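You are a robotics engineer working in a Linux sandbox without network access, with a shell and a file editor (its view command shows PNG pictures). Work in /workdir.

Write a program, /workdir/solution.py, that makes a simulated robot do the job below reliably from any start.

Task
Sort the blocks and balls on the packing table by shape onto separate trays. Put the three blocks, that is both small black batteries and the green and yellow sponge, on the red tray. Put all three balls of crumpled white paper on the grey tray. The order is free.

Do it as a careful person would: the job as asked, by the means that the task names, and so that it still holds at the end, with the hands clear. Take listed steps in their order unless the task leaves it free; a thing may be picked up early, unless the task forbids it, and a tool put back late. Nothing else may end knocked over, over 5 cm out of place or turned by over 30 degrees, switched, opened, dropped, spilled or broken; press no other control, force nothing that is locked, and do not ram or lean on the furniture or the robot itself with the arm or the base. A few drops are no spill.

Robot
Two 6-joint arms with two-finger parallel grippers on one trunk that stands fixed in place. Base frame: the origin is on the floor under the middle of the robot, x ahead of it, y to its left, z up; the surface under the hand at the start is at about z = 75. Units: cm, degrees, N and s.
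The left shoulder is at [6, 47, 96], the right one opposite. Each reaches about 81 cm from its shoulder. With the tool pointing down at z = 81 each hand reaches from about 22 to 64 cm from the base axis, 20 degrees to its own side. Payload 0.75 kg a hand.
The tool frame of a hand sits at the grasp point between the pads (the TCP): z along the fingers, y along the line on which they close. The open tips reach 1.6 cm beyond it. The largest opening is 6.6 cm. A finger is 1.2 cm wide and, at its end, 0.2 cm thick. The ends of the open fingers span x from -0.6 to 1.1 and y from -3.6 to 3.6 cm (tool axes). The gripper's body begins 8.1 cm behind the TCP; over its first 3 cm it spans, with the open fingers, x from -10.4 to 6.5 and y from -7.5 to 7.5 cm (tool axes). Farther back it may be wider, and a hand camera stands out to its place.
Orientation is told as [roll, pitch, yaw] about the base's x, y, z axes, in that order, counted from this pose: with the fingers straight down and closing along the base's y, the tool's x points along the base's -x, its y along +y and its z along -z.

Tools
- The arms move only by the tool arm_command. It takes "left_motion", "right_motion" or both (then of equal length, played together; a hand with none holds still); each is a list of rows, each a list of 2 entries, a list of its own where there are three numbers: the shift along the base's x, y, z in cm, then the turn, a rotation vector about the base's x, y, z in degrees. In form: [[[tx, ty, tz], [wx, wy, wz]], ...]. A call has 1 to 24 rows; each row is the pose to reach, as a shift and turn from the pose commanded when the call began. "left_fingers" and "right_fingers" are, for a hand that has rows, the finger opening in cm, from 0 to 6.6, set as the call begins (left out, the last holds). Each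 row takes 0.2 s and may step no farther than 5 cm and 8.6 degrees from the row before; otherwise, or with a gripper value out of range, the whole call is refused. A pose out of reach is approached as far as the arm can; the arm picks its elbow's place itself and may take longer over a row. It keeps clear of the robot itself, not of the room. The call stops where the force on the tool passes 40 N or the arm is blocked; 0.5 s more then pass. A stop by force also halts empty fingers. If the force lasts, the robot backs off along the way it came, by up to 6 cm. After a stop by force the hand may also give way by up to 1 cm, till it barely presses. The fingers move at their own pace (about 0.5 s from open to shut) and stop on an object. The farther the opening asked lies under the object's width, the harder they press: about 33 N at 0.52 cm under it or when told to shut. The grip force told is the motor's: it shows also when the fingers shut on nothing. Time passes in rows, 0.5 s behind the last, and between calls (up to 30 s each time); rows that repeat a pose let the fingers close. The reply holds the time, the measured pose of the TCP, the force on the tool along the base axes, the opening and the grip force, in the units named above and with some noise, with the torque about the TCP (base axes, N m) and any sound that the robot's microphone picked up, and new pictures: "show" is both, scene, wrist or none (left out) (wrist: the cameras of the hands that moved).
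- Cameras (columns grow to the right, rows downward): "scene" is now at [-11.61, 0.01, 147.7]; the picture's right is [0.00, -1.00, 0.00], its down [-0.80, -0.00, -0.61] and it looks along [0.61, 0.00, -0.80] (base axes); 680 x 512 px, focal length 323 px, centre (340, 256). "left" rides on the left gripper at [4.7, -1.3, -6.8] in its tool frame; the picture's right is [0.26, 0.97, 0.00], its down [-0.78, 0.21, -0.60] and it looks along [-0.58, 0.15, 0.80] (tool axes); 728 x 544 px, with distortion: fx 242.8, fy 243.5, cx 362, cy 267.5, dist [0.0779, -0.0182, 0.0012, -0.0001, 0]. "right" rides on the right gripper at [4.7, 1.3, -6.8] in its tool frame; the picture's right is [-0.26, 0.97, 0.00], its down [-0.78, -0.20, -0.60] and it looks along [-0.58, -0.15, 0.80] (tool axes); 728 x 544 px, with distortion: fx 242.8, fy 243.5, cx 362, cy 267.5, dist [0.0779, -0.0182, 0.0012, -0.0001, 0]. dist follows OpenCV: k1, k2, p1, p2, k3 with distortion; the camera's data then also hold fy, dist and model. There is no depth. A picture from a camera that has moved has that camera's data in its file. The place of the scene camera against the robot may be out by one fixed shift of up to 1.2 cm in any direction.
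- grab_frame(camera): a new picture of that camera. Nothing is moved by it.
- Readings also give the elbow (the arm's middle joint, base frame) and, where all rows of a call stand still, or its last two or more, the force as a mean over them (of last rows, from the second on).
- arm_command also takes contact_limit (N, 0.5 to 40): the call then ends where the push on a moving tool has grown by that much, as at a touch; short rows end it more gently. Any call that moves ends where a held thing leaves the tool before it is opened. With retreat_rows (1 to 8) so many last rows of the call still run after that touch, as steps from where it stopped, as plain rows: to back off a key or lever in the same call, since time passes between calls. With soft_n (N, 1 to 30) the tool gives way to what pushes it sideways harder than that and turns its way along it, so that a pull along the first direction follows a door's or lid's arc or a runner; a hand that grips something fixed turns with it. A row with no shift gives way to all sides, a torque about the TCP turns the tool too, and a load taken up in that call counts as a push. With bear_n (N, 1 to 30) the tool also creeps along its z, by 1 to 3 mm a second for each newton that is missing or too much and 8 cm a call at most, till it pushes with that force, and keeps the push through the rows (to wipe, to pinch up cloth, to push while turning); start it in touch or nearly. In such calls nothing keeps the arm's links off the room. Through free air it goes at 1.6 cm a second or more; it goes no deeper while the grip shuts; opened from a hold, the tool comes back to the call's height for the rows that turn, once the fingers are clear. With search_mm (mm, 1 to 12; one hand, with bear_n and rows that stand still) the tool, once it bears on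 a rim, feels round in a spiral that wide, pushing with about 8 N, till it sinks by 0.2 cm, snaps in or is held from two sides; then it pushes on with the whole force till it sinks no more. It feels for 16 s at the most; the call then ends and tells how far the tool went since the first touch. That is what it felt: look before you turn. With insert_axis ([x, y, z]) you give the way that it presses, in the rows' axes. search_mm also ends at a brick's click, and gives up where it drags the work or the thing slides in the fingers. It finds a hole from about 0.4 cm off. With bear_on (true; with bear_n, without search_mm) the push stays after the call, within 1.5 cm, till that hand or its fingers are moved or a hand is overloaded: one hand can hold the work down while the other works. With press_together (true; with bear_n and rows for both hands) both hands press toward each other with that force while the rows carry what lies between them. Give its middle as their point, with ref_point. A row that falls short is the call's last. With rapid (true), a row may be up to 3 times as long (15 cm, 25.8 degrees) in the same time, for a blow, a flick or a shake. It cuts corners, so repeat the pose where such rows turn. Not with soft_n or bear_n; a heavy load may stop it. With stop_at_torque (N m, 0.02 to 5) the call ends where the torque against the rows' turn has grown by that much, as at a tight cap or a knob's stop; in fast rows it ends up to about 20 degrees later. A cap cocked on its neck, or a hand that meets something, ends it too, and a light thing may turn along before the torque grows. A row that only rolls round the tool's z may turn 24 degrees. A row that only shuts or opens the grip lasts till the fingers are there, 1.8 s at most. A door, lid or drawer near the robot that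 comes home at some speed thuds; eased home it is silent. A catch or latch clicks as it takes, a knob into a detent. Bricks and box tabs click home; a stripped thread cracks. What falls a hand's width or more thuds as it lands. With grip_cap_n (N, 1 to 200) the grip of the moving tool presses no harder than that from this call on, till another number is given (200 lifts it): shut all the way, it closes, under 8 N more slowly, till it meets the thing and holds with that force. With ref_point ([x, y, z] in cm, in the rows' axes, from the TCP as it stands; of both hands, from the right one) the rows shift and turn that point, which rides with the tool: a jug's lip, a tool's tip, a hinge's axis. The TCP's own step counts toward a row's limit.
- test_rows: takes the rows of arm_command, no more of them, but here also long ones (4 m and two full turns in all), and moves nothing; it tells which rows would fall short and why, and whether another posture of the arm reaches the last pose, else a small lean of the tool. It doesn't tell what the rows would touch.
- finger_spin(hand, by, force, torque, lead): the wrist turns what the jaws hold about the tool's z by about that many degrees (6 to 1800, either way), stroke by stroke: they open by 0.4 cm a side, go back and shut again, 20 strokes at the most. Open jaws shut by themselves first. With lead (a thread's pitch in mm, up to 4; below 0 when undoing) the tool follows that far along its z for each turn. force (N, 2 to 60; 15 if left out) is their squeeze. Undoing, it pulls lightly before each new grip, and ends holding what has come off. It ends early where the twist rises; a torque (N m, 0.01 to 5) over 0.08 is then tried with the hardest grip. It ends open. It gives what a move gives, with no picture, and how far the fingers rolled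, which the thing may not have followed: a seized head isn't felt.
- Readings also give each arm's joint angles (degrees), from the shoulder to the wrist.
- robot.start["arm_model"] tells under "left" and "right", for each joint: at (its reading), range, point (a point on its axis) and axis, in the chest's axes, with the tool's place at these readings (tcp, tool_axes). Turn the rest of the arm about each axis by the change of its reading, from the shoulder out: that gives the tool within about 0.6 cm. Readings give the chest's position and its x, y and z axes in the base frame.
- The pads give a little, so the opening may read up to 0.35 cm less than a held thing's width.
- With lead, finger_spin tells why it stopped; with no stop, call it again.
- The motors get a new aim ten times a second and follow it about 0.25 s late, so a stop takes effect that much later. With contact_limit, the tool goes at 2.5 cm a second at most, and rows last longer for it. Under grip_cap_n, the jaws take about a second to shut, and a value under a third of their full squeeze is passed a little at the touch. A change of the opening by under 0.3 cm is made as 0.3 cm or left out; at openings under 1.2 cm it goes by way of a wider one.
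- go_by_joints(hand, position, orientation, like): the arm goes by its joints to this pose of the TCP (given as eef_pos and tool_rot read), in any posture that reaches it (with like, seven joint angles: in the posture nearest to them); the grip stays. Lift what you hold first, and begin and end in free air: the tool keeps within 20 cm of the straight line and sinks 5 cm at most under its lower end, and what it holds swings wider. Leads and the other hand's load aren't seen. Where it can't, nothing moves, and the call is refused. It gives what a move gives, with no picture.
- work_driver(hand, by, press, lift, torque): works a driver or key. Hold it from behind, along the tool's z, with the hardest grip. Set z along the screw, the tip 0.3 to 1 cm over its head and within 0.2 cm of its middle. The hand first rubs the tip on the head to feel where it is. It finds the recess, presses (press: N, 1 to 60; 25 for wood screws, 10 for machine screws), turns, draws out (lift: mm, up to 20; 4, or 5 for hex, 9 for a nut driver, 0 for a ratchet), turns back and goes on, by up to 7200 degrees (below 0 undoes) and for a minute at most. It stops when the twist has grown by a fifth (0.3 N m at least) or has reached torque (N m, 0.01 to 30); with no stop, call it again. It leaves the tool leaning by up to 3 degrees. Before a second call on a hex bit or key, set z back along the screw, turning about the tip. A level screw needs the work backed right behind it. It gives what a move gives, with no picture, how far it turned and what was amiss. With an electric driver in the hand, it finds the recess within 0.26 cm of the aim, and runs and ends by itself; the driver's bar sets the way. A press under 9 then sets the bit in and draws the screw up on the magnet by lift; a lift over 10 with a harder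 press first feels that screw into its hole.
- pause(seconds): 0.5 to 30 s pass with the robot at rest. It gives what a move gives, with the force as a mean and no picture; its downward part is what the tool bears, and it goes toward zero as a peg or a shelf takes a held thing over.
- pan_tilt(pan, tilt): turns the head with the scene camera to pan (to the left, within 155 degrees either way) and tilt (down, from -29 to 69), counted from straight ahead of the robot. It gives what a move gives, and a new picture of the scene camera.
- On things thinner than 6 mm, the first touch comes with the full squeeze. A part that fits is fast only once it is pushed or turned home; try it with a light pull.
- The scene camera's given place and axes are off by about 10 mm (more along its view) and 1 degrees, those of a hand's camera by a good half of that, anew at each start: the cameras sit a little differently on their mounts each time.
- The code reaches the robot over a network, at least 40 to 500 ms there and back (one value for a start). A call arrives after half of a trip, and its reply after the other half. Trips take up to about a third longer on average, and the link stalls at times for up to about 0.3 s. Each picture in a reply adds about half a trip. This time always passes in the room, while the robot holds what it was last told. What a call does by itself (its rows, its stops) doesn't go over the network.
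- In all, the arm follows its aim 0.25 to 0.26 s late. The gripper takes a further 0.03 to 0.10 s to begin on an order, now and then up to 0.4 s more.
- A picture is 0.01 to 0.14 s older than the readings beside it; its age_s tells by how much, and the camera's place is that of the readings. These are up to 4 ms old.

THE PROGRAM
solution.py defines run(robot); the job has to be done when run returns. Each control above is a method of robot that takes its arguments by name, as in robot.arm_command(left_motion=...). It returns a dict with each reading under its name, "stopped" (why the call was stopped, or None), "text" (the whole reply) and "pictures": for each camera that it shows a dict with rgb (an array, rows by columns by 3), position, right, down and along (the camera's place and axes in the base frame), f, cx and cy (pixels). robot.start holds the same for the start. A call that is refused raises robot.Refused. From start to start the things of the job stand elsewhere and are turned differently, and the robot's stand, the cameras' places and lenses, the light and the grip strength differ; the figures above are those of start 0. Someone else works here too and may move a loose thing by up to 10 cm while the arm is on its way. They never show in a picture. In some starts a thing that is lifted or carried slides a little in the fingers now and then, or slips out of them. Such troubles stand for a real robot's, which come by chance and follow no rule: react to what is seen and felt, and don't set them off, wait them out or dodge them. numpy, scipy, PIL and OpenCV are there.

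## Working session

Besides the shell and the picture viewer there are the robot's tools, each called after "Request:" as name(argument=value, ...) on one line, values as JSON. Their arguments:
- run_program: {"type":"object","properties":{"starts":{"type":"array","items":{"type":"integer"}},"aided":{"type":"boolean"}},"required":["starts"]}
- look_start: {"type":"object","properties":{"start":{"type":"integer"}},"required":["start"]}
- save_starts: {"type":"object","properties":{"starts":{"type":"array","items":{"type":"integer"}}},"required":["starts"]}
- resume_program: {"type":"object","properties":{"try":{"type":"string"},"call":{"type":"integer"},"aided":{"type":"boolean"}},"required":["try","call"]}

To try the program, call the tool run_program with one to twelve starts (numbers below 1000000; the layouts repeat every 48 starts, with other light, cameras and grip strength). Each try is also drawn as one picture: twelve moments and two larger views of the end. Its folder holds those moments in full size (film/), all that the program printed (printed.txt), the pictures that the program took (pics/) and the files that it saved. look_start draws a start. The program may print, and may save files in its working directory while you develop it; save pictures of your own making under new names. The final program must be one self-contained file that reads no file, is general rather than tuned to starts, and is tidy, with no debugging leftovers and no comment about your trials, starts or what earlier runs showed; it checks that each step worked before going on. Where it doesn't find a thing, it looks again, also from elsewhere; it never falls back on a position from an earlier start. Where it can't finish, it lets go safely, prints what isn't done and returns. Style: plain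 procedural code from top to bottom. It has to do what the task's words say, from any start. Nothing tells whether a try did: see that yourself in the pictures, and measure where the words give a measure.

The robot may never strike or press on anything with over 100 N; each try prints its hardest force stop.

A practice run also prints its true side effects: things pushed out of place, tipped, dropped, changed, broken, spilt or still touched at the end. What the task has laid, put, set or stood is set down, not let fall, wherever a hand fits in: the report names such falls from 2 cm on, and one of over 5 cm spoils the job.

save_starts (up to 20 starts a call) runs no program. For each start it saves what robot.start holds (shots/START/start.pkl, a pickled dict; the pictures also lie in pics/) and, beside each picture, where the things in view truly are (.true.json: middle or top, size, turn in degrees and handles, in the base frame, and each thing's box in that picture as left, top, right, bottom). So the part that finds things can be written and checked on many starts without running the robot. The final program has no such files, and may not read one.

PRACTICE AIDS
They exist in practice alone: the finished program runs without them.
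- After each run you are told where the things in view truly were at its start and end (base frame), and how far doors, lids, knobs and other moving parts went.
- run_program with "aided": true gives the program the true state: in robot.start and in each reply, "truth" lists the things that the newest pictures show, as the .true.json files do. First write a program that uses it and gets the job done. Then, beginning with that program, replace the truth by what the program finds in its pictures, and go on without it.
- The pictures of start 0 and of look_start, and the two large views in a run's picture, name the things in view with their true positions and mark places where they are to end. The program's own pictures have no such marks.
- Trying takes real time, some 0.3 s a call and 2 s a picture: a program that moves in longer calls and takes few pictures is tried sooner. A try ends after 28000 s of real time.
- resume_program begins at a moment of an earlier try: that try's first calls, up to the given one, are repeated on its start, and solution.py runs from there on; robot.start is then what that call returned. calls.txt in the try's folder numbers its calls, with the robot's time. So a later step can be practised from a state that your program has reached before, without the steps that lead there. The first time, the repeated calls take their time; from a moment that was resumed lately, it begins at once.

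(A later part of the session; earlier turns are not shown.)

View /workdir/runs/038_start265/film.png

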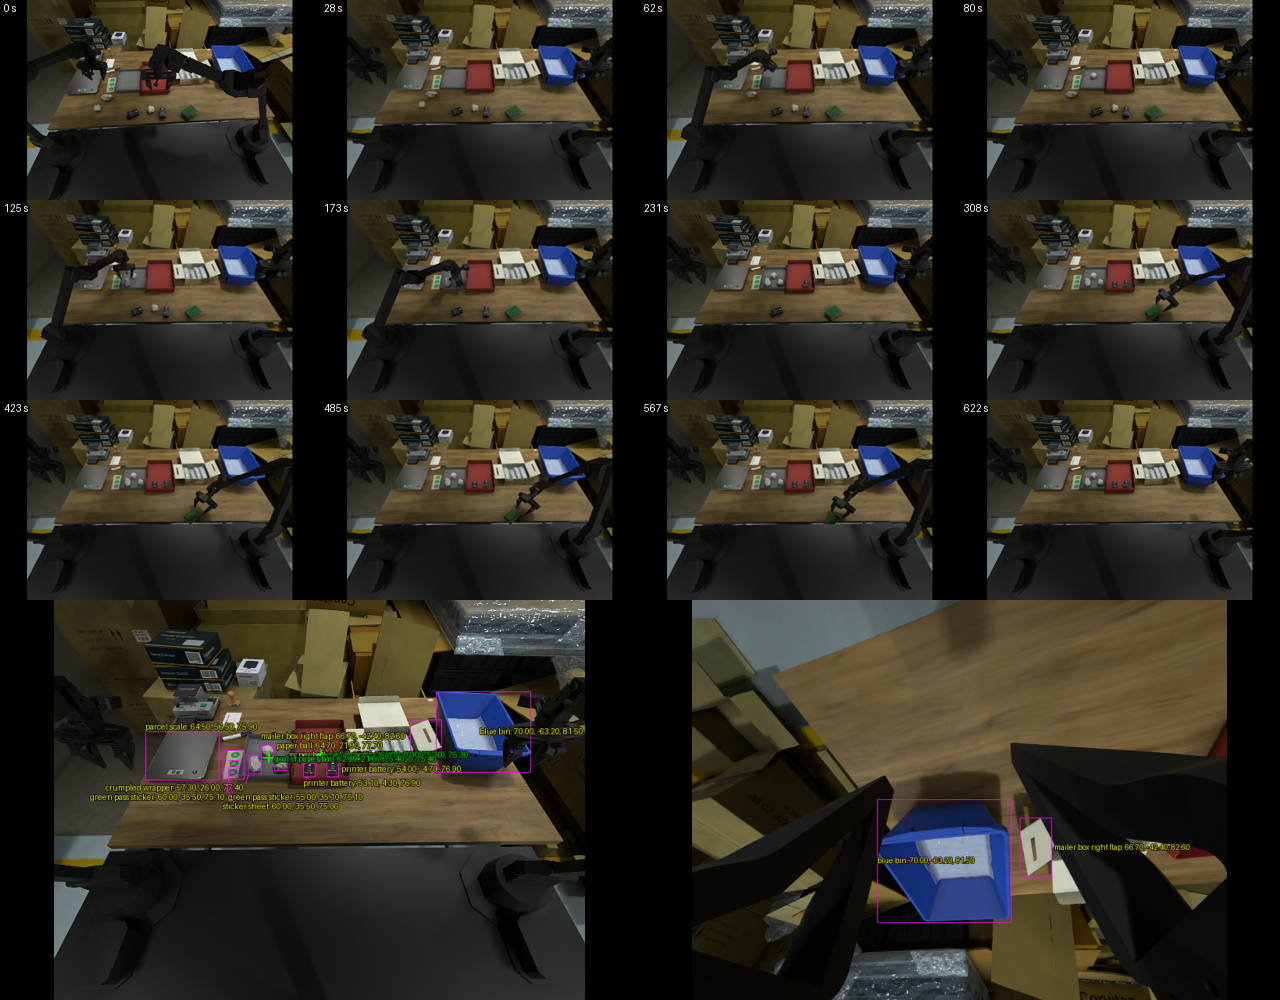

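```bash
cd /workdir && python3 dev/ev.py 038_start265 038_start242 2>&1 | cut -c1-260; cat dev/sl.py; cat dev/slide_line.txt; python3 dev/sl.py 038_start265 2>&1 | cut -c1-220 | head -120
```

```text
== 038_start265
49 ball[35.25,39.22]y42 left o0 1.2 grip [372,4,0] put [63.9,22.8] [-29,20,0] s-0.05 w3.88>3.58 s0.29 ball>64.7,21.9,77.7
80 long ball[44.18,34.63]y82 left o0 0.9 grip [262,0,0] put [57.2,25.5] [16,0,0] s0.08 w3.92>3.7 s0.27 wrapper>57.3,26.0,77.4
113 ball[32.21,3.04]y14 left o0 0.6 grip [329,2,0] put [56.7,17.2] [-59,10,0] s-0.09 w3.65>3.17 s0.08 ball>56.9,15.7,77.7
145 battery[29.01,-4.54]y-4 right o0 4.8 grip [-4,20,0] put [53.4,-5.5] [0,26,0] s0.06 w3.95>3.95 s0.14 battery>54.0,-4.7,76.9
176 battery[29.35,14.7]y-68 left o0 5.7 grip [-68,16,0] put [53.3,4.3] [1,30,0] s0.29 w3.98>3.98 s0.5 battery>53.1,4.3,76.9
390 sponge[28.77,-22.02]y-56 right o2.4 12.7 grip [124,30,0] put [61.8,0.1] [45,38,0] s0.05 TAKE! sponge>26.6,-20.6,76.6
524 sponge[26.28,-21.06]y-48 right o2.4 15.5 grip [132,32,0] put [61.8,0.1] [46,38,0] s0.08 STOP#517['heard: thud'] TAKE! sponge>39.7,-22.6,1.6
== 038_start242
48 long ball[30.38,19.1]y78 left o0 0.8 grip [258,10,0] put [53.8,12.7] [-2,12,0] s0.1 w3.96>3.74 s0.04 wrapper>53.9,13.3,77.4
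80 ball[24.55,-3.19]y-1 left o0 0.1 grip [344,-2,0] put [52.8,20.5] [-32,0,0] s0.31 w3.89>3.56 s-0.12 ball>52.4,20.3,77.7
111 ball[37.29,29.09]y30 left o0 1.1 grip [360,4,0] put [62.2,20.1] [-32,18,0] s0.06 w3.78>3.49 s0.17 ball>62.8,19.6,77.7
140 battery[24.66,-15.5]y-84 right o0 1.1 grip [96,4,10] put [48.2,-9.6] [89,4,0] s0.28 w4.1>4.1 s0.19 battery>47.8,-9.9,76.9
172 battery[32.28,8.75]y27 right o0 2.4 grip [27,22,0] put [50.3,-1.2] [30,24,0] s-0.18 w3.96>3.96 s-0.24 battery>50.8,-0.7,76.9
311 sponge[25.61,-31.37]y-83 right o2.4 2.8 grip [97,18,0] put [56.7,-6.2] [44,20,0] s-0.04 TAKE! sponge>25.5,-27.7,76.6
455 sponge[24.67,-28.02]y-77 right o2.4 5.5 grip [103,24,0] put [57.2,-6.1] [45,22,0] s-0.13 TAKE! sponge>23.0,-24.5,76.6
544 sponge[22.25,-24.78]y-70 right o2.4 16.3 grip [110,40,0] put [59.5,-4.1] [44,30,0] s-0.0 w4.18>3.85 s0.07 sponge>58.7,-4.0,77.0
"""slide sequences: ahead values, * where the sponge moved, < where the hand backed off"""
import sys,re,ast
for r in sys.argv[1:]:
    print('==',r); o=[]; last=None
    for l in open(f'/workdir/runs/{r}/trace.txt'):
        w=l.split(' ')[0]
        if w=='PLAN': o=[l[l.find('grip'):].split(' put')[0].replace('.0','').replace(' ','')[4:]]; last=None
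        if w=='SLIDE':
            v=ast.literal_eval(l[l.index('['):l.index(']')+1])
            if last and v[0]>last[0]+0.9: o.append(f'<{v[3]:+.2f}')
            if v[0]<5.6: o.append(f"{v[0]:.1f}"+(f"*({v[1]:+.1f},{v[2]:+.0f})" if v[5]>0.32 else ''))
            last=v
        if w=='TAKE' and last: print(*o,'OK' if 'None' not in l else 'FAIL')
        _say("SLIDE", way, _r([ahead, aside, wrap(turn[0] - turn_of(job, hand)[0]), aim, 0, (sponge["at"] - before["at"]) @ inward[:2], sponge["top"] - position(job, hand)[2]], 2), _r([sponge["covered"], sponge["clash"]]), _true(job, hand))
== 038_start265
[124,30,0] 5.3 4.9 4.5 4.0 3.6*(+0.3,+1) 3.4*(+0.3,+3) 3.4*(+0.4,+2) <-0.34 4.7 4.5*(-0.1,+0) <-0.35 4.9 4.1 4.1*(+0.2,+0) <-0.28 5.0 4.8*(-0.3,+3) <-0.35 4.6 4.8*(-0.2,-1) <-0.35 5.2 4.1 4.3*(-0.3,+2) <-0.35 5.0 4.8*(-0
[132,32,0] 5.4 4.8 4.5 4.1*(+0.8,-0) <+0.08 5.2 5.0*(-0.5,+5) <+0.01 5.1 5.3*(-0.9,+5) <-0.06 5.5 4.5 3.9 3.7*(+0.5,-1) 4.1*(+0.1,+4) <-0.06 5.5 4.7 4.4*(+0.0,+4) <-0.13 FAIL
```

```bash
cd /workdir && python3 dev/sl.py 038_start265 038_start242; grep -n "PLAN\|SLIDE\|HOME_IN\|FIT_MOUNT" runs/038_start265/trace.txt | tail -n +14 | cut -c1-200 | head -120
```

```text
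== 038_start265
[124,30,0] 5.3 4.9 4.5 4.0 3.6*(+0.3,+1) 3.4*(+0.3,+3) 3.4*(+0.4,+2) <-0.34 4.7 4.5*(-0.1,+0) <-0.35 4.9 4.1 4.1*(+0.2,+0) <-0.28 5.0 4.8*(-0.3,+3) <-0.35 4.6 4.8*(-0.2,-1) <-0.35 5.2 4.1 4.3*(-0.3,+2) <-0.35 5.0 4.8*(-0.1,+1) <-0.35 5.5 FAIL
[132,32,0] 5.4 4.8 4.5 4.1*(+0.8,-0) <+0.08 5.2 5.0*(-0.5,+5) <+0.01 5.1 5.3*(-0.9,+5) <-0.06 5.5 4.5 3.9 3.7*(+0.5,-1) 4.1*(+0.1,+4) <-0.06 5.5 4.7 4.4*(+0.0,+4) <-0.13 FAIL
== 038_start242
[97,18,0] 5.3 4.7 4.2 4.1*(-0.1,-2) <+0.08 5.4 4.5 4.7*(+0.4,-1) <+0.22 5.3 4.9 4.7 4.7*(+0.0,+4) <+0.15 5.1 4.5 4.1 FAIL
[103,24,0] 5.2 4.5 4.1*(+0.2,+1) <+0.08 5.3 4.8 4.7*(-0.1,+4) <+0.01 5.2 4.6 4.7*(+0.4,-2) <+0.08 5.4 4.7 4.4 4.2*(+0.1,+1) <+0.01 4.9 4.2 4.0*(+0.3,+1) FAIL
[110,40,0] 5.1 4.8*(+0.1,+3) <-0.20 5.4 4.8 4.2 3.7 3.2 2.9*(+0.1,+1) OK
158:FIT_MOUNT [0.44, 0.15, 0.17, 0.03, -0.02, -0.47]
162:FIT_MOUNT [0.44, 0.16, 0.17, 0.01, -0.03, -0.44]
164:HOME_IN ([29.46, -4.8], [-5.0, 20.0, 0.0])
197:PLAN battery[29.35, 14.7]y-68 s4.0 v0.99 c31/4 left via=None o0 cost 5.7 grip [-68.0, 16.0, 0.0] put [53.3, 4.3] [1.0, 30.0, 0.0]
207:HOME_IN ([30.6, 15.85], [-63.0, 16.0, 0.0])
238:PLAN sponge[28.77, -22.02]y-56 s4.0 v1.00 c69/5 right via=None o2.4 cost 12.7 grip [124.0, 30.0, 0.0] put [61.8, 0.1] [45.0, 38.0, 0.0]
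247:HOME_IN ([29.55, -22.14], [123.0, 30.0, 0.0])
259:SLIDE 1.0 [7.79, 0.04, -0.17, -0.06, 0.0, -0.28, 0.68] [26.7, 4.1] ([29.2, -21.7, 76.6], -58, 78.2)
262:SLIDE 1.0 [7.25, 0.16, -1.64, -0.06, 0.0, 0.05, 0.79] [29.6, 4.0] ([29.2, -21.7, 76.6], -58, 78.2)
268:SLIDE 1.0 [6.57, -0.04, 0.77, -0.06, 0.0, 0.04, 0.74] [32.0, 4.3] ([29.2, -21.7, 76.6], -58, 78.2)
271:SLIDE 1.0 [6.02, 0.19, -0.79, -0.06, 0.0, -0.05, 0.55] [33.7, 4.5] ([29.2, -21.7, 76.6], -58, 78.2)
275:SLIDE 1.0 [5.35, 0.08, 1.03, -0.06, 0.0, 0.06, 0.58] [36.2, 4.9] ([29.2, -21.7, 76.6], -58, 78.2)
278:SLIDE 1.0 [4.87, -0.01, -0.28, -0.06, 0.0, 0.03, 0.51] [37.9, 4.8] ([29.2, -21.7, 76.6], -58, 78.2)
283:SLIDE 1.0 [4.49, 0.17, 1.68, -0.06, 0.0, 0.31, 0.52] [39.2, 5.0] ([28.9, -21.5, 76.6], -56, 78.2)
286:SLIDE 1.0 [3.95, 0.2, 0.71, -0.06, 0.0, 0.01, 0.53] [41.1, 4.4] ([28.8, -21.5, 76.6], -55, 78.2)
290:SLIDE 1.0 [3.58, 0.28, 0.72, -0.06, 0.0, 0.34, 0.48] [41.2, 4.1] ([28.4, -21.3, 76.6], -54, 78.2)
293:SLIDE 1.0 [3.36, 0.29, 2.71, -0.13, 0.0, 0.35, 0.51] [42.2, 3.8] ([28.0, -21.1, 76.6], -50, 78.2)
298:SLIDE 1.0 [3.41, 0.38, 2.23, -0.2, 0.0, 0.7, 0.65] [42.0, 3.9] ([27.2, -20.7, 76.6], -46, 78.2)
301:SLIDE 1.0 [7.04, -0.43, 3.27, -0.34, 0.0, 0.06, 0.74] [29.9, 5.4] ([27.2, -20.7, 76.6], -46, 78.2)
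307:SLIDE 1.0 [5.74, 0.63, -3.62, -0.34, 0.0, -0.64, 1.08] [34.8, 4.2] ([27.2, -20.7, 76.6], -46, 78.2)
318:SLIDE 1.0 [5.79, -0.62, 3.25, -0.34, 0.0, 0.77, 0.65] [34.2, 5.9] ([27.2, -20.7, 76.6], -46, 78.2)
322:SLIDE 1.0 [5.96, 0.85, -2.49, -0.35, 0.0, -1.34, 0.9] [31.4, 3.6] ([27.2, -20.7, 76.6], -46, 78.2)
325:SLIDE 1.0 [6.13, 0.3, -3.04, -0.35, 0.0, 0.62, 1.24] [32.3, 6.5] ([27.2, -20.7, 76.6], -46, 78.2)
330:SLIDE 1.0 [6.12, -0.61, 4.92, -0.35, 0.0, 0.71, 0.76] [33.5, 4.8] ([27.2, -20.7, 76.6], -46, 78.2)
336:SLIDE 1.0 [4.72, 0.56, -2.48, -0.35, 0.0, -0.67, 0.93] [38.5, 4.6] ([27.2, -20.7, 76.6], -46, 78.2)
341:SLIDE 1.0 [4.46, -0.11, 0.43, -0.35, 0.0, 0.43, 0.68] [37.5, 5.7] ([27.2, -20.7, 76.6], -46, 78.2)
345:SLIDE 1.0 [5.98, 0.76, 0.65, -0.35, 0.0, -1.29, 0.93] [30.7, 3.8] ([27.2, -20.7, 76.6], -46, 78.2)
349:SLIDE 1.0 [5.83, 0.29, -5.03, -0.35, 0.0, 0.6, 1.02] [33.3, 6.7] ([27.2, -20.7, 76.6], -46, 78.2)
353:SLIDE 1.0 [6.11, -0.88, 6.44, -0.35, 0.0, 1.01, 0.7] [32.6, 5.2] ([27.2, -20.7, 76.6], -46, 78.2)
357:SLIDE 1.0 [4.86, 0.42, -1.75, -0.35, 0.0, -0.53, 0.71] [37.7, 5.1] ([27.2, -20.7, 76.6], -46, 78.2)
364:SLIDE 1.0 [4.13, 0.5, -3.08, -0.35, 0.0, -0.11, 0.95] [39.7, 4.9] ([27.2, -20.7, 76.6], -46, 78.2)
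371:SLIDE 1.0 [4.11, 0.18, 0.32, -0.35, 0.0, 0.65, 0.41] [38.9, 4.6] ([26.9, -20.7, 76.6], -48, 78.2)
374:SLIDE 1.0 [6.73, 0.27, -0.65, -0.28, 0.0, -0.4, 0.74] [29.9, 4.8] ([26.9, -20.7, 76.6], -48, 78.2)
381:SLIDE 1.0 [6.34, -0.04, 0.87, -0.28, 0.0, 0.32, 0.82] [32.6, 5.4] ([26.9, -20.7, 76.6], -48, 78.2)
385:SLIDE 1.0 [5.92, -0.13, 1.02, -0.28, 0.0, 0.22, 0.68] [34.2, 4.9] ([26.9, -20.7, 76.6], -48, 78.2)
388:SLIDE 1.0 [5.05, 0.43, -1.48, -0.28, 0.0, -0.32, 0.78] [37.2, 4.7] ([26.9, -20.7, 76.6], -48, 78.2)
394:SLIDE 1.0 [4.78, -0.32, 2.56, -0.28, 0.0, 0.39, 0.6] [37.5, 4.9] ([26.9, -20.7, 76.6], -48, 78.2)
398:SLIDE 1.0 [6.1, 0.66, -3.19, -0.35, 0.0, -1.11, 0.94] [32.0, 4.1] ([26.9, -20.7, 76.6], -48, 78.2)
401:SLIDE 1.0 [6.47, 0.04, -0.65, -0.35, 0.0, 0.74, 1.16] [32.2, 5.7] ([26.9, -20.7, 76.6], -48, 78.2)
406:SLIDE 1.0 [6.13, -0.34, 3.35, -0.35, 0.0, 0.36, 0.66] [33.5, 4.4] ([26.9, -20.7, 76.6], -48, 78.2)
411:SLIDE 1.0 [4.57, 0.82, -1.46, -0.35, 0.0, -0.9, 0.71] [37.5, 3.7] ([26.9, -20.7, 76.6], -48, 78.2)
414:SLIDE 1.0 [4.82, -0.17, -0.57, -0.35, 0.0, 0.79, 0.84] [35.4, 5.3] ([26.9, -20.7, 76.6], -48, 78.2)
418:SLIDE 1.0 [6.73, 0.37, -0.73, -0.35, 0.0, -0.46, 0.77] [30.1, 4.1] ([26.9, -20.7, 76.6], -48, 78.2)
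424:SLIDE 1.0 [6.59, -0.23, 1.62, -0.35, 0.0, 0.48, 0.88] [32.1, 5.3] ([26.9, -20.7, 76.6], -48, 78.2)
427:SLIDE 1.0 [5.71, 0.28, -1.61, -0.35, 0.0, -0.2, 0.79] [34.9, 4.7] ([26.9, -20.7, 76.6], -48, 78.2)
431:SLIDE 1.0 [5.15, 0.04, 0.77, -0.35, 0.0, 0.12, 0.57] [36.5, 4.9] ([26.9, -20.7, 76.6], -48, 78.2)
439:SLIDE 1.0 [4.1, 0.43, -1.49, -0.35, 0.0, -0.43, 0.74] [40.5, 4.7] ([26.9, -20.7, 76.6], -48, 78.2)
442:SLIDE 1.0 [4.34, -0.26, 1.69, -0.35, 0.0, 0.72, 0.76] [38.2, 4.9] ([26.6, -20.6, 76.6], -48, 78.2)
446:SLIDE 1.0 [6.93, 0.36, -1.22, -0.35, 0.0, -0.31, 0.75] [29.0, 4.6] ([26.6, -20.6, 76.6], -49, 78.2)
451:SLIDE 1.0 [6.48, -0.06, 0.82, -0.35, 0.0, 0.2, 0.96] [32.5, 5.0] ([26.6, -20.6, 76.6], -49, 78.2)
459:SLIDE 1.0 [6.03, -0.13, 0.82, -0.35, 0.0, 0.17, 0.66] [34.0, 4.9] ([26.6, -20.6, 76.6], -49, 78.2)
467:SLIDE 1.0 [4.95, 0.6, -1.67, -0.35, 0.0, -0.52, 0.67] [37.2, 3.7] ([26.6, -20.6, 76.6], -49, 78.2)
474:SLIDE 1.0 [4.76, -0.05, 1.04, -0.35, 0.0, 0.45, 0.68] [37.2, 5.0] ([26.6, -20.6, 76.6], -49, 78.2)
479:SLIDE 1.0 [7.21, -0.08, 0.72, -0.35, 0.0, -0.11, 0.63] [28.7, 4.9] ([26.6, -20.6, 76.6], -49, 78.2)
483:SLIDE 1.0 [5.74, 0.73, -2.35, -0.35, 0.0, -0.86, 1.02] [33.5, 4.3] ([26.6, -20.6, 76.6], -49, 78.2)
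489:SLIDE 1.0 [6.14, -0.53, 2.34, -0.35, 0.0, 1.05, 0.69] [32.8, 5.5] ([26.6, -20.6, 76.6], -49, 78.2)
492:SLIDE 1.0 [5.53, 0.31, -0.72, -0.35, 0.0, -0.3, 0.51] [35.0, 4.3] ([26.6, -20.6, 76.6], -49, 78.2)
509:PLAN sponge[26.28, -21.06]y-48 s4.0 v0.96 c65/5 right via=None o2.4 cost 15.5 grip [132.0, 32.0, 0.0] put [61.8, 0.1] [46.0, 38.0, 0.0]
518:HOME_IN ([27.13, -21.21], [131.0, 32.0, 0.0])
530:SLIDE 1.0 [6.67, 0.97, -4.8, -0.06, 0.0, -1.27, 0.99] [31.1, 5.7] ([26.6, -20.6, 76.6], -49, 78.2)
535:SLIDE 1.0 [7.12, -0.42, 2.84, -0.06, 0.0, 1.09, 0.74] [30.5, 5.0] ([26.6, -20.6, 76.6], -49, 78.2)
540:SLIDE 1.0 [6.27, 0.45, -2.61, -0.06, 0.0, -0.14, 0.68] [33.0, 4.9] ([26.6, -20.6, 76.6], -49, 78.2)
543:SLIDE 1.0 [5.98, 0.11, 0.35, -0.06, 0.0, 0.16, 0.99] [35.1, 5.1] ([26.6, -20.6, 76.6], -49, 78.2)
549:SLIDE 1.0 [5.42, 0.05, 0.82, -0.06, 0.0, 0.1, 0.71] [37.0, 5.1] ([26.6, -20.6, 76.6], -49, 78.2)
553:SLIDE 1.0 [4.8, 0.08, 0.27, -0.06, 0.0, 0.05, 0.65] [38.6, 5.0] ([26.6, -20.6, 76.6], -49, 78.2)
556:SLIDE 1.0 [4.47, 0.03, 2.11, -0.06, 0.0, 0.2, 0.52] [39.9, 4.7] ([26.4, -20.5, 76.6], -48, 78.2)
567:SLIDE 1.0 [4.12, 0.83, -0.01, -0.06, 0.0, 0.36, 0.78] [40.9, 3.7] ([25.6, -20.2, 76.6], -44, 78.2)
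570:SLIDE 1.0 [7.48, -0.64, 4.69, 0.08, 0.0, 0.3, 0.71] [28.8, 6.6] ([25.6, -20.2, 76.6], -44, 78.2)
574:SLIDE 1.0 [6.17, 0.62, -2.84, 0.08, 0.0, -0.66, 0.91] [33.8, 5.0] ([25.6, -20.2, 76.6], -44, 78.2)
577:SLIDE 1.0 [5.81, 0.3, -2.5, 0.08, 0.0, 0.25, 1.27] [36.4, 6.4] ([25.6, -20.2, 76.6], -44, 78.2)
581:SLIDE 1.0 [5.15, 0.24, -0.66, 0.08, 0.0, 0.09, 0.8] [37.5, 6.1] ([25.6, -20.2, 76.6], -44, 78.2)
584:SLIDE 1.0 [4.97, -0.53, 5.22, 0.08, 0.0, 0.45, 0.55] [36.9, 6.7] ([25.6, -20.2, 76.6], -44, 78.2)
588:SLIDE 1.0 [6.65, 0.48, -2.33, 0.01, 0.0, -0.6, 0.89] [31.6, 5.1] ([25.6, -20.2, 76.6], -44, 78.2)
597:SLIDE 1.0 [6.03, 0.34, -1.79, 0.01, 0.0, -0.04, 0.83] [34.9, 5.2] ([25.6, -20.2, 76.6], -44, 78.2)
601:SLIDE 1.0 [5.07, 0.7, -2.4, 0.01, 0.0, -0.29, 0.92] [37.1, 6.2] ([25.6, -20.2, 76.6], -44, 78.2)
604:SLIDE 1.0 [5.28, -0.88, 4.89, 0.01, 0.0, 0.84, 0.6] [35.5, 6.0] ([25.6, -20.2, 76.6], -44, 78.2)
608:SLIDE 1.0 [6.26, 0.5, -1.85, -0.06, 0.0, -0.96, 0.96] [33.2, 5.4] ([25.6, -20.2, 76.6], -44, 78.2)
611:SLIDE 1.0 [5.6, 0.63, -3.5, -0.06, 0.0, -0.26, 1.34] [36.7, 6.8] ([25.6, -20.2, 76.6], -44, 78.2)
617:SLIDE 1.0 [6.09, -0.82, 4.64, -0.06, 0.0, 1.17, 0.66] [33.1, 7.0] ([25.6, -20.2, 76.6], -44, 78.2)
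623:SLIDE 1.0 [5.51, 0.2, -0.2, -0.06, 0.0, -0.01, 0.72] [36.3, 5.1] ([25.6, -20.2, 76.6], -44, 78.2)
631:SLIDE 1.0 [4.46, 0.48, -2.24, -0.06, 0.0, -0.42, 0.89] [40.6, 5.1] ([25.6, -20.2, 76.6], -44, 78.2)
636:SLIDE 1.0 [3.91, 0.46, -0.27, -0.06, 0.0, 0.14, 0.75] [41.6, 5.1] ([25.3, -20.1, 76.6], -44, 78.2)
640:SLIDE 1.0 [3.74, 0.47, -0.71, -0.06, 0.0, 0.52, 0.89] [41.2, 4.7] ([24.6, -20.0, 76.6], -44, 78.2)
645:SLIDE 1.0 [4.11, 0.14, 4.34, 0.01, 0.0, 1.19, 0.58] [40.4, 4.5] ([23.7, -19.7, 76.6], -43, 78.2)
649:SLIDE 1.0 [6.99, 0.14, -0.77, -0.06, 0.0, -0.29, 0.73] [30.4, 5.6] ([23.7, -19.7, 76.6], -44, 78.2)
655:SLIDE 1.0 [6.32, 0.02, -0.23, -0.06, 0.0, 0.16, 0.87] [34.1, 5.7] ([23.7, -19.7, 76.6], -44, 78.2)
658:SLIDE 1.0 [6.08, -0.21, 2.0, -0.06, 0.0, 0.3, 0.83] [34.6, 5.5] ([23.7, -19.7, 76.6], -44, 78.2)
662:SLIDE 1.0 [5.53, 0.15, 0.25, -0.06, 0.0, 0.08, 0.63] [35.7, 4.9] ([23.7, -19.7, 76.6], -44, 78.2)
666:SLIDE 1.0 [4.7, 0.26, -1.67, -0.06, 0.0, -0.19, 0.73] [39.4, 4.8] ([23.7, -19.7, 76.6], -44, 78.2)
670:SLIDE 1.0 [4.4, 0.02, 4.0, -0.06, 0.0, 0.38, 0.72] [39.9, 4.5] ([23.3, -19.7, 76.6], -41, 78.2)
674:SLIDE 1.0 [7.41, 0.21, -0.74, -0.13, 0.0, 0.24, 3.02] [0.0, 6.2] ([39.7, -22.6, 1.6], -69, 3.2)
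```

```bash
cd /workdir && sed -n 286,360p runs/038_start265/trace.txt | cut -c1-170; python3 - <<'E'
import pickle,numpy as np
L=pickle.load(open('/workdir/runs/038_start265/log.pkl','rb'))
for i in range(215,275):
    n,k,d=L[i]
    if n=='arm_command': print(i,d['right_joint angles'],d['right_eef_pos'],d['right_tool_rot'])
E
```

```text
SLIDE 1.0 [3.95, 0.2, 0.71, -0.06, 0.0, 0.01, 0.53] [41.1, 4.4] ([28.8, -21.5, 76.6], -55, 78.2)
  #213 r 2 [-0.5, 0.4, -0.1]  -> [31.54, -25.11, 78.61] [124.0, 30.0, -1.0] F [-2.0, -2.0, 1.0] w 6.55 0.0  
  #214 r 1 [-0.3, -0.0, -0.2]  -> [31.35, -25.0, 78.61] [124.0, 30.0, -1.0] F [-3.0, -2.0, 3.0] w 6.55 0.1  
  #215 grab_frame {'camera': 'right'}
SLIDE 1.0 [3.58, 0.28, 0.72, -0.06, 0.0, 0.34, 0.48] [41.2, 4.1] ([28.4, -21.3, 76.6], -54, 78.2)
  #216 r 2 [-0.5, 0.4, -0.1]  -> [30.98, -24.56, 78.61] [125.0, 30.0, -0.0] F [-2.0, -1.0, 4.0] w 6.55 0.1  
  #217 grab_frame {'camera': 'right'}
SLIDE 1.0 [3.36, 0.29, 2.71, -0.13, 0.0, 0.35, 0.51] [42.2, 3.8] ([28.0, -21.1, 76.6], -50, 78.2)
  #218 r 2 [-0.6, 0.4, -0.1]  -> [30.15, -24.29, 78.39] [127.0, 30.0, 0.0] F [-6.0, -4.0, 5.0] w 6.55 0.0  
  #219 r 1 [0.4, 0.2, 0.0]  -> [30.25, -24.19, 78.38] [128.0, 30.0, 0.0] F [-11.0, -6.0, 4.0] w 6.55 0.1  
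  #220 r 1 [0.3, 0.1, 0.0]  -> [30.51, -24.06, 78.42] [128.0, 30.0, -0.0] F [-12.0, -6.0, 4.0] w 6.55 0.0  
  #221 grab_frame {'camera': 'right'}
SLIDE 1.0 [3.41, 0.38, 2.23, -0.2, 0.0, 0.7, 0.65] [42.0, 3.9] ([27.2, -20.7, 76.6], -46, 78.2)
  #222 r 7 [2.2, -3.1, 0.0]  -> [32.67, -26.88, 78.39] [130.0, 30.0, -0.0] F [-13.0, -3.0, 4.0] w 6.55 0.0  
  #223 grab_frame {'camera': 'right'}
SLIDE 1.0 [7.04, -0.43, 3.27, -0.34, 0.0, 0.06, 0.74] [29.9, 5.4] ([27.2, -20.7, 76.6], -46, 78.2)
  #224 r 2 [-0.1, 0.8, 0.1]  -> [32.7, -26.3, 78.5] [133.0, 30.0, 0.0] F [-14.0, -5.0, 5.0] w 6.55 0.0  
  #225 r 1 [0.0, 0.3, -0.1]  -> [32.75, -26.01, 78.44] [133.0, 30.0, 0.0] F [-7.0, -5.0, 6.0] w 6.55 0.0  
  #226 r 1 [-0.2, -0.1, -0.0]  -> [32.79, -25.98, 78.42] [133.0, 30.0, -0.0] F [2.0, -0.0, 4.0] w 6.55 0.1  
  #227 r 1 [-0.2, -0.1, -0.0]  -> [32.65, -26.09, 78.25] [133.0, 30.0, 0.0] F [8.0, 2.0, 0.0] w 6.55 0.0  
  #228 grab_frame {'camera': 'right'}
SLIDE 1.0 [5.74, 0.63, -3.62, -0.34, 0.0, -0.64, 1.08] [34.8, 4.2] ([27.2, -20.7, 76.6], -46, 78.2)
  #229 r 2 [-0.9, 0.1, 0.2]  -> [31.35, -26.15, 77.72] [130.0, 30.0, 1.0] F [14.0, 4.0, -9.0] w 6.55 0.0  
  #230 r 1 [0.6, 0.3, 0.7]  -> [31.69, -25.93, 78.25] [129.0, 30.0, 1.0] F [9.0, 3.0, -8.0] w 6.55 0.2  
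  #231 r 1 [0.2, 0.1, 0.2]  -> [31.67, -25.89, 78.33] [129.0, 30.0, 0.0] F [-2.0, -2.0, -9.0] w 6.55 0.1  
  #232 r 1 [0.2, 0.0, 0.1]  -> [31.9, -25.81, 78.43] [130.0, 30.0, -0.0] F [-5.0, -1.0, -8.0] w 6.55 0.1  
  #233 r 1 [-0.1, -0.2, -0.0]  -> [31.99, -25.91, 78.46] [130.0, 30.0, -0.0] F [5.0, 2.0, -11.0] w 6.55 0.0  
  #234 r 1 [-0.2, -0.1, -0.0]  -> [32.03, -25.91, 78.6] [129.0, 30.0, -0.0] F [13.0, 5.0, -9.0] w 6.55 0.0  
  #235 r 1 [-0.3, -0.1, -0.2]  -> [31.99, -25.95, 78.6] [129.0, 30.0, -0.0] F [9.0, 3.0, -8.0] w 6.55 0.1  
  #236 r 1 [-0.2, -0.0, -0.2]  -> [31.63, -26.09, 78.45] [129.0, 30.0, 0.0] F [12.0, 3.0, -6.0] w 6.55 0.1  
  #237 r 1 [0.3, 0.2, -0.0]  -> [31.58, -26.04, 78.44] [129.0, 30.0, -0.0] F [-5.0, -4.0, -4.0] w 6.55 0.0  
  #238 grab_frame {'camera': 'right'}
SLIDE 1.0 [5.79, -0.62, 3.25, -0.34, 0.0, 0.77, 0.65] [34.2, 5.9] ([27.2, -20.7, 76.6], -46, 78.2)
  #239 r 3 [1.4, -0.6, -0.0]  -> [33.1, -26.28, 79.04] [133.0, 30.0, -1.0] F [-14.0, -4.0, 4.0] w 6.55 0.1  
  #240 r 1 [-0.1, -0.4, -0.6]  -> [33.22, -26.6, 78.69] [133.0, 30.0, -1.0] F [-2.0, -2.0, 6.0] w 6.55 0.0  
  #241 grab_frame {'camera': 'right'}
SLIDE 1.0 [5.96, 0.85, -2.49, -0.35, 0.0, -1.34, 0.9] [31.4, 3.6] ([27.2, -20.7, 76.6], -46, 78.2)
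  #242 r 2 [-1.1, -0.1, -0.2]  -> [32.4, -26.76, 78.03] [131.0, 30.0, 0.0] F [9.0, 1.0, 0.0] w 6.55 0.0  
  #243 grab_frame {'camera': 'right'}
SLIDE 1.0 [6.13, 0.3, -3.04, -0.35, 0.0, 0.62, 1.24] [32.3, 6.5] ([27.2, -20.7, 76.6], -46, 78.2)
  #244 r 2 [-0.6, 0.3, 0.4]  -> [31.42, -26.63, 77.84] [128.0, 30.0, 1.0] F [13.0, 5.0, -9.0] w 6.55 0.0  
  #245 r 1 [0.5, 0.3, 0.6]  -> [31.54, -26.39, 78.22] [127.0, 30.0, 1.0] F [5.0, 3.0, -9.0] w 6.55 0.1  
  #246 r 1 [0.4, 0.1, 0.2]  -> [31.78, -26.29, 78.32] [128.0, 30.0, 0.0] F [-4.0, -2.0, -11.0] w 6.55 0.0  
  #247 grab_frame {'camera': 'right'}
SLIDE 1.0 [6.12, -0.61, 4.92, -0.35, 0.0, 0.71, 0.76] [33.5, 4.8] ([27.2, -20.7, 76.6], -46, 78.2)
  #248 r 2 [0.0, 0.9, 0.1]  -> [32.2, -25.44, 78.97] [132.0, 30.0, -1.0] F [-8.0, -4.0, -3.0] w 6.55 0.0  
  #249 r 1 [-0.4, 0.0, -0.6]  -> [32.05, -25.28, 79.03] [133.0, 30.0, -1.0] F [-13.0, -5.0, 3.0] w 6.55 0.1  
  #250 r 1 [-0.2, -0.1, -0.6]  -> [31.73, -25.36, 78.41] [133.0, 30.0, 0.0] F [-12.0, -5.0, 4.0] w 6.55 0.1  
  #251 r 1 [0.2, 0.1, 0.0]  -> [31.84, -25.29, 78.44] [133.0, 30.0, 0.0] F [-12.0, -4.0, 5.0] w 6.55 0.0  
  #252 grab_frame {'camera': 'right'}
SLIDE 1.0 [4.72, 0.56, -2.48, -0.35, 0.0, -0.67, 0.93] [38.5, 4.6] ([27.2, -20.7, 76.6], -46, 78.2)
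  #253 r 2 [-0.8, 0.1, 0.0]  -> [31.26, -25.21, 77.89] [130.0, 30.0, 0.0] F [11.0, 4.0, -6.0] w 6.55 0.1  
  #254 r 1 [-0.3, 0.0, 0.5]  -> [30.99, -25.19, 78.07] [130.0, 30.0, 1.0] F [13.0, 5.0, -10.0] w 6.55 0.1  
  #255 r 1 [0.2, 0.1, 0.3]  -> [31.04, -25.1, 78.46] [130.0, 30.0, 0.0] F [13.0, 5.0, -8.0] w 6.55 0.2  
  #256 grab_frame {'camera': 'right'}
SLIDE 1.0 [4.46, -0.11, 0.43, -0.35, 0.0, 0.43, 0.68] [37.5, 5.7] ([27.2, -20.7, 76.6], -46, 78.2)
  #257 r 5 [1.9, -2.0, -0.0]  -> [32.74, -26.88, 78.97] [130.0, 30.0, -1.0] F [-12.0, -2.0, -1.0] w 6.55 0.0  
  #258 r 1 [0.3, -0.1, -0.6]  -> [33.2, -26.89, 78.74] [131.0, 30.0, -1.0] F [-14.0, -3.0, 5.0] w 6.55 0.0  
  #259 grab_frame {'camera': 'right'}
SLIDE 1.0 [5.98, 0.76, 0.65, -0.35, 0.0, -1.29, 0.93] [30.7, 3.8] ([27.2, -20.7, 76.6], -46, 78.2)
  #260 r 2 [-1.0, -0.0, -0.3]  -> [32.71, -27.02, 78.5] [131.0, 30.0, -0.0] F [7.0, 1.0, 3.0] w 6.55 0.0  
  #261 r 1 [-0.5, 0.1, -0.1]  -> [32.22, -26.87, 78.37] [132.0, 30.0, -0.0] F [8.0, 1.0, 2.0] w 6.55 0.1  
  #262 grab_frame {'camera': 'right'}
SLIDE 1.0 [5.83, 0.29, -5.03, -0.35, 0.0, 0.6, 1.02] [33.3, 6.7] ([27.2, -20.7, 76.6], -46, 78.2)
  #263 r 2 [-0.6, 0.4, 0.1]  -> [31.14, -26.76, 77.64] [127.0, 30.0, 2.0] F [13.0, 4.0, -9.0] w 6.55 0.1  
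  #264 r 2 [0.6, 0.4, 0.8]  -> [31.58, -26.39, 78.36] [126.0, 30.0, 0.0] F [10.0, 3.0, -9.0] w 6.55 0.0  
  #265 grab_frame {'camera': 'right'}
SLIDE 1.0 [6.11, -0.88, 6.44, -0.35, 0.0, 1.01, 0.7] [32.6, 5.2] ([27.2, -20.7, 76.6], -46, 78.2)
  #266 r 3 [0.2, 1.1, 0.1]  -> [32.05, -25.29, 79.15] [132.0, 29.0, -1.0] F [-11.0, -5.0, 3.0] w 6.55 0.0  
  #267 r 1 [-0.2, -0.0, -0.7]  -> [31.81, -25.25, 78.58] [133.0, 30.0, -0.0] F [-12.0, -6.0, 4.0] w 6.55 0.0  
  #268 grab_frame {'camera': 'right'}
SLIDE 1.0 [4.86, 0.42, -1.75, -0.35, 0.0, -0.53, 0.71] [37.7, 5.1] ([27.2, -20.7, 76.6], -46, 78.2)
  #269 r 2 [-0.7, 0.2, -0.1]  -> [31.35, -24.96, 78.27] [132.0, 30.0, 0.0] F [9.0, 2.0, 0.0] w 6.55 0.1  
  #270 r 1 [-0.3, -0.1, 0.1]  -> [30.85, -25.09, 78.08] [131.0, 30.0, 1.0] F [11.0, 4.0, -4.0] w 6.55 0.1  
  #271 r 1 [0.4, 0.2, 0.3]  -> [30.87, -25.08, 78.07] [131.0, 30.0, 1.0] F [10.0, 3.0, -8.0] w 6.55 0.1  
216 [24.9, 23.6, 0.0, 123.6, 42.4, 46.9, -133.4] [30.98, -24.56, 78.61] [-0.2, -30.0, 124.9]
218 [26.2, 23.9, 0.0, 123.6, 41.5, 47.4, -133.7] [30.15, -24.29, 78.39] [0.4, -29.9, 127.0]
219 [26.2, 24.2, 0.0, 123.1, 41.4, 47.7, -133.9] [30.25, -24.19, 78.38] [0.4, -30.0, 127.5]
220 [26.2, 24.4, 0.0, 122.6, 41.3, 47.9, -133.9] [30.51, -24.06, 78.42] [0.0, -30.0, 127.8]
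222 [20.4, 25.7, 0.0, 120.0, 37.6, 51.5, -137.7] [32.67, -26.88, 78.39] [-0.3, -30.3, 129.9]
224 [21.8, 26.6, 0.0, 117.8, 35.4, 53.5, -137.3] [32.7, -26.3, 78.5] [0.3, -30.2, 133.0]
225 [22.2, 26.7, 0.0, 117.7, 35.7, 53.1, -137.3] [32.75, -26.01, 78.44] [0.0, -30.0, 133.2]
226 [22.3, 26.7, 0.0, 117.7, 35.8, 53.0, -137.4] [32.79, -25.98, 78.42] [-0.2, -30.0, 133.4]
227 [22.3, 26.7, 0.0, 118.1, 35.8, 52.4, -137.3] [32.65, -26.09, 78.25] [0.0, -29.7, 133.0]
229 [22.5, 26.3, 0.0, 121.2, 38.3, 50.4, -136.3] [31.35, -26.15, 77.72] [1.5, -30.4, 128.8]
230 [22.5, 25.3, 0.0, 121.3, 38.7, 50.2, -135.8] [31.69, -25.93, 78.25] [0.6, -30.2, 128.5]
231 [22.6, 25.2, 0.0, 121.2, 38.6, 50.2, -135.9] [31.67, -25.89, 78.33] [0.4, -30.1, 128.8]
232 [22.7, 25.2, 0.0, 120.8, 38.4, 50.4, -136.4] [31.9, -25.81, 78.43] [-0.2, -30.0, 129.9]
233 [22.5, 25.2, 0.0, 120.8, 38.4, 50.4, -136.6] [31.99, -25.91, 78.46] [-0.4, -30.0, 129.9]
234 [22.4, 24.8, 0.0, 121.0, 38.4, 50.1, -136.2] [32.03, -25.91, 78.6] [-0.5, -29.8, 129.5]
235 [22.4, 24.8, 0.0, 121.0, 38.3, 50.2, -135.9] [31.99, -25.95, 78.6] [-0.3, -29.8, 129.3]
236 [22.5, 24.7, 0.0, 121.7, 38.4, 50.1, -136.2] [31.63, -26.09, 78.45] [0.1, -29.9, 129.1]
237 [22.6, 24.7, 0.0, 121.7, 38.5, 50.0, -136.5] [31.58, -26.04, 78.44] [-0.1, -30.0, 129.5]
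239 [21.4, 25.8, 0.0, 117.7, 35.6, 53.7, -137.5] [33.1, -26.28, 79.04] [-0.8, -30.1, 133.3]
240 [21.0, 26.3, 0.0, 117.6, 35.4, 53.4, -138.1] [33.22, -26.6, 78.69] [-0.7, -29.9, 133.5]
242 [21.0, 26.4, 0.0, 119.7, 36.9, 51.6, -137.3] [32.4, -26.76, 78.03] [0.5, -30.1, 130.3]
244 [21.7, 25.5, 0.0, 122.4, 38.9, 49.5, -135.9] [31.42, -26.63, 77.84] [1.4, -30.2, 126.9]
245 [21.9, 24.8, 0.0, 122.4, 39.2, 49.4, -135.7] [31.54, -26.39, 78.22] [0.8, -30.1, 127.0]
246 [21.9, 24.8, 0.0, 122.1, 39.2, 49.4, -135.8] [31.78, -26.29, 78.32] [0.3, -30.0, 127.4]
248 [23.2, 24.8, 0.0, 119.8, 37.6, 51.3, -137.0] [32.2, -25.44, 78.97] [-1.4, -29.8, 132.5]
249 [23.7, 24.7, 0.0, 119.5, 36.9, 51.5, -136.8] [32.05, -25.28, 79.03] [-1.3, -29.5, 133.4]
250 [23.7, 26.1, 0.0, 119.2, 36.8, 52.0, -136.6] [31.73, -25.36, 78.41] [0.3, -30.1, 132.7]
251 [23.7, 26.1, 0.0, 119.0, 36.9, 52.0, -136.6] [31.84, -25.29, 78.44] [0.2, -30.1, 132.7]
253 [24.0, 26.1, 0.0, 121.0, 39.1, 49.8, -136.3] [31.26, -25.21, 77.89] [0.5, -30.3, 129.9]
254 [24.3, 25.6, 0.0, 121.4, 39.0, 49.8, -135.6] [30.99, -25.19, 78.07] [0.8, -30.2, 129.6]
255 [24.5, 24.7, 0.0, 121.7, 38.9, 49.6, -135.5] [31.04, -25.1, 78.46] [0.0, -29.9, 130.1]
257 [20.6, 24.7, 0.0, 119.9, 36.6, 52.1, -137.1] [32.74, -26.88, 78.97] [-0.6, -29.8, 130.7]
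258 [20.4, 25.6, 0.0, 118.9, 36.4, 52.4, -137.6] [33.2, -26.89, 78.74] [-0.8, -29.9, 131.2]
260 [20.5, 25.7, 0.0, 119.6, 36.4, 52.1, -138.1] [32.71, -27.02, 78.5] [-0.5, -30.0, 131.6]
261 [21.0, 25.6, 0.0, 120.2, 36.6, 51.9, -138.0] [32.22, -26.87, 78.37] [0.0, -30.1, 131.6]
263 [21.6, 25.6, 0.0, 123.0, 39.3, 49.0, -135.8] [31.14, -26.76, 77.64] [1.9, -30.2, 126.0]
264 [21.7, 24.3, 0.0, 123.1, 40.1, 48.7, -135.8] [31.58, -26.39, 78.36] [0.1, -30.1, 126.1]
266 [23.6, 24.2, 0.0, 120.2, 37.5, 50.9, -136.8] [32.05, -25.29, 79.15] [-1.7, -29.4, 132.8]
267 [23.9, 25.7, 0.0, 119.2, 36.8, 52.0, -136.5] [31.81, -25.25, 78.58] [-0.1, -30.0, 132.9]
269 [24.5, 25.8, 0.0, 120.2, 38.0, 50.5, -136.0] [31.35, -24.96, 78.27] [0.2, -29.9, 131.5]
270 [24.5, 25.7, 0.0, 121.1, 38.7, 50.4, -136.0] [30.85, -25.09, 78.08] [0.9, -30.4, 130.5]
271 [24.5, 25.7, 0.0, 121.1, 38.8, 50.2, -136.1] [30.87, -25.08, 78.07] [0.8, -30.4, 130.6]
272 [24.7, 25.5, 0.0, 121.1, 38.8, 50.2, -135.9] [30.89, -24.97, 78.23] [0.6, -30.3, 130.6]
273 [24.7, 25.4, 0.0, 120.7, 38.1, 50.2, -135.7] [31.21, -24.94, 78.34] [0.2, -29.8, 131.3]
```

```bash
cd /workdir && cat dev/v8.py; ls dev; ls runs | wc -l; ls runs | cut -c1-3 | uniq -c | tail -15
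```

```text
"""picture and top view with the blobs that find_things makes; run:idx ..."""
exec(open('/workdir/dev/lib.py').read())
import ast
_i=identify; B=[]
def identify(cam,cells,level,blob,*a):
    o=_i(cam,cells,level,blob,*a); B.append((blob,o)); return o
ims=[]
for a in sys.argv[1:]:
    r,i,x,y=a.split(':'); i=int(i); x=float(x); y=float(y); cam=view(r,i); B.clear()
    cells=grid(x-18,x+18,y-18,y+18,.1); T=true_trays(r,i); find_things(cam,cells,T)
    im=np.ascontiguousarray(g8(top_view(cam,cam['rgb'],cells,78.),.5))
    for blob,o in B:
        cv2.drawContours(im,cv2.findContours(blob.astype(np.uint8),0,1)[0],-1,(0,0,255),1)
        if o: cv2.drawContours(im,cv2.findContours((cover(cam,cells,78.,body_of(o)[0])>.5).astype(np.uint8),0,1)[0],-1,(0,255,0),1)
    im=np.ascontiguousarray(im[::-1,::-1][40:-40,40:-40]); cv2.putText(im,f'{r[4:]}:{i}',(5,15),0,.5,(255,255,255)); ims.append(im)
sheet('/tmp/a.png',ims,4)
all4.sh
base.py
build.sh
c1.py
c2.py
c3.py
c4.py
c5.py
cam.py
e1.py
e2.py
e3.py
e4.py
e5.py
e6.py
e7.py
e8.py
e9.py
ed.py
ev.py
g.png
g1.py
grid.py
h.png
lib.py
m0.png
m1.png
m1.py
m2.py
m3.py
m4.py
map.py
mont.py
mv.py
nom.pkl
p1.py
p2.py
p3.py
pe.py
pics.py
pp.sh
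rows.pkl
sl.py
slide_line.txt
sol.py
sv.py
t1.py
t2.py
t3.py
t4.py
t5.py
tab.py
tr.sh
v1.py
v10.py
v11.py
v12.py
v2.py
v3.py
v4.py
v5.py
v6.py
v7.py
v8.py
v9.py
wrap.py
x1.py
x2.py
x3.py
x4.py
x5.py
x6.py
x7.py
120
      1 024
      1 025
      3 026
      3 027
      6 028
      6 029
      8 030
      2 031
      4 032
      3 033
      8 034
     10 035
      3 036
      1 037
      8 038
```

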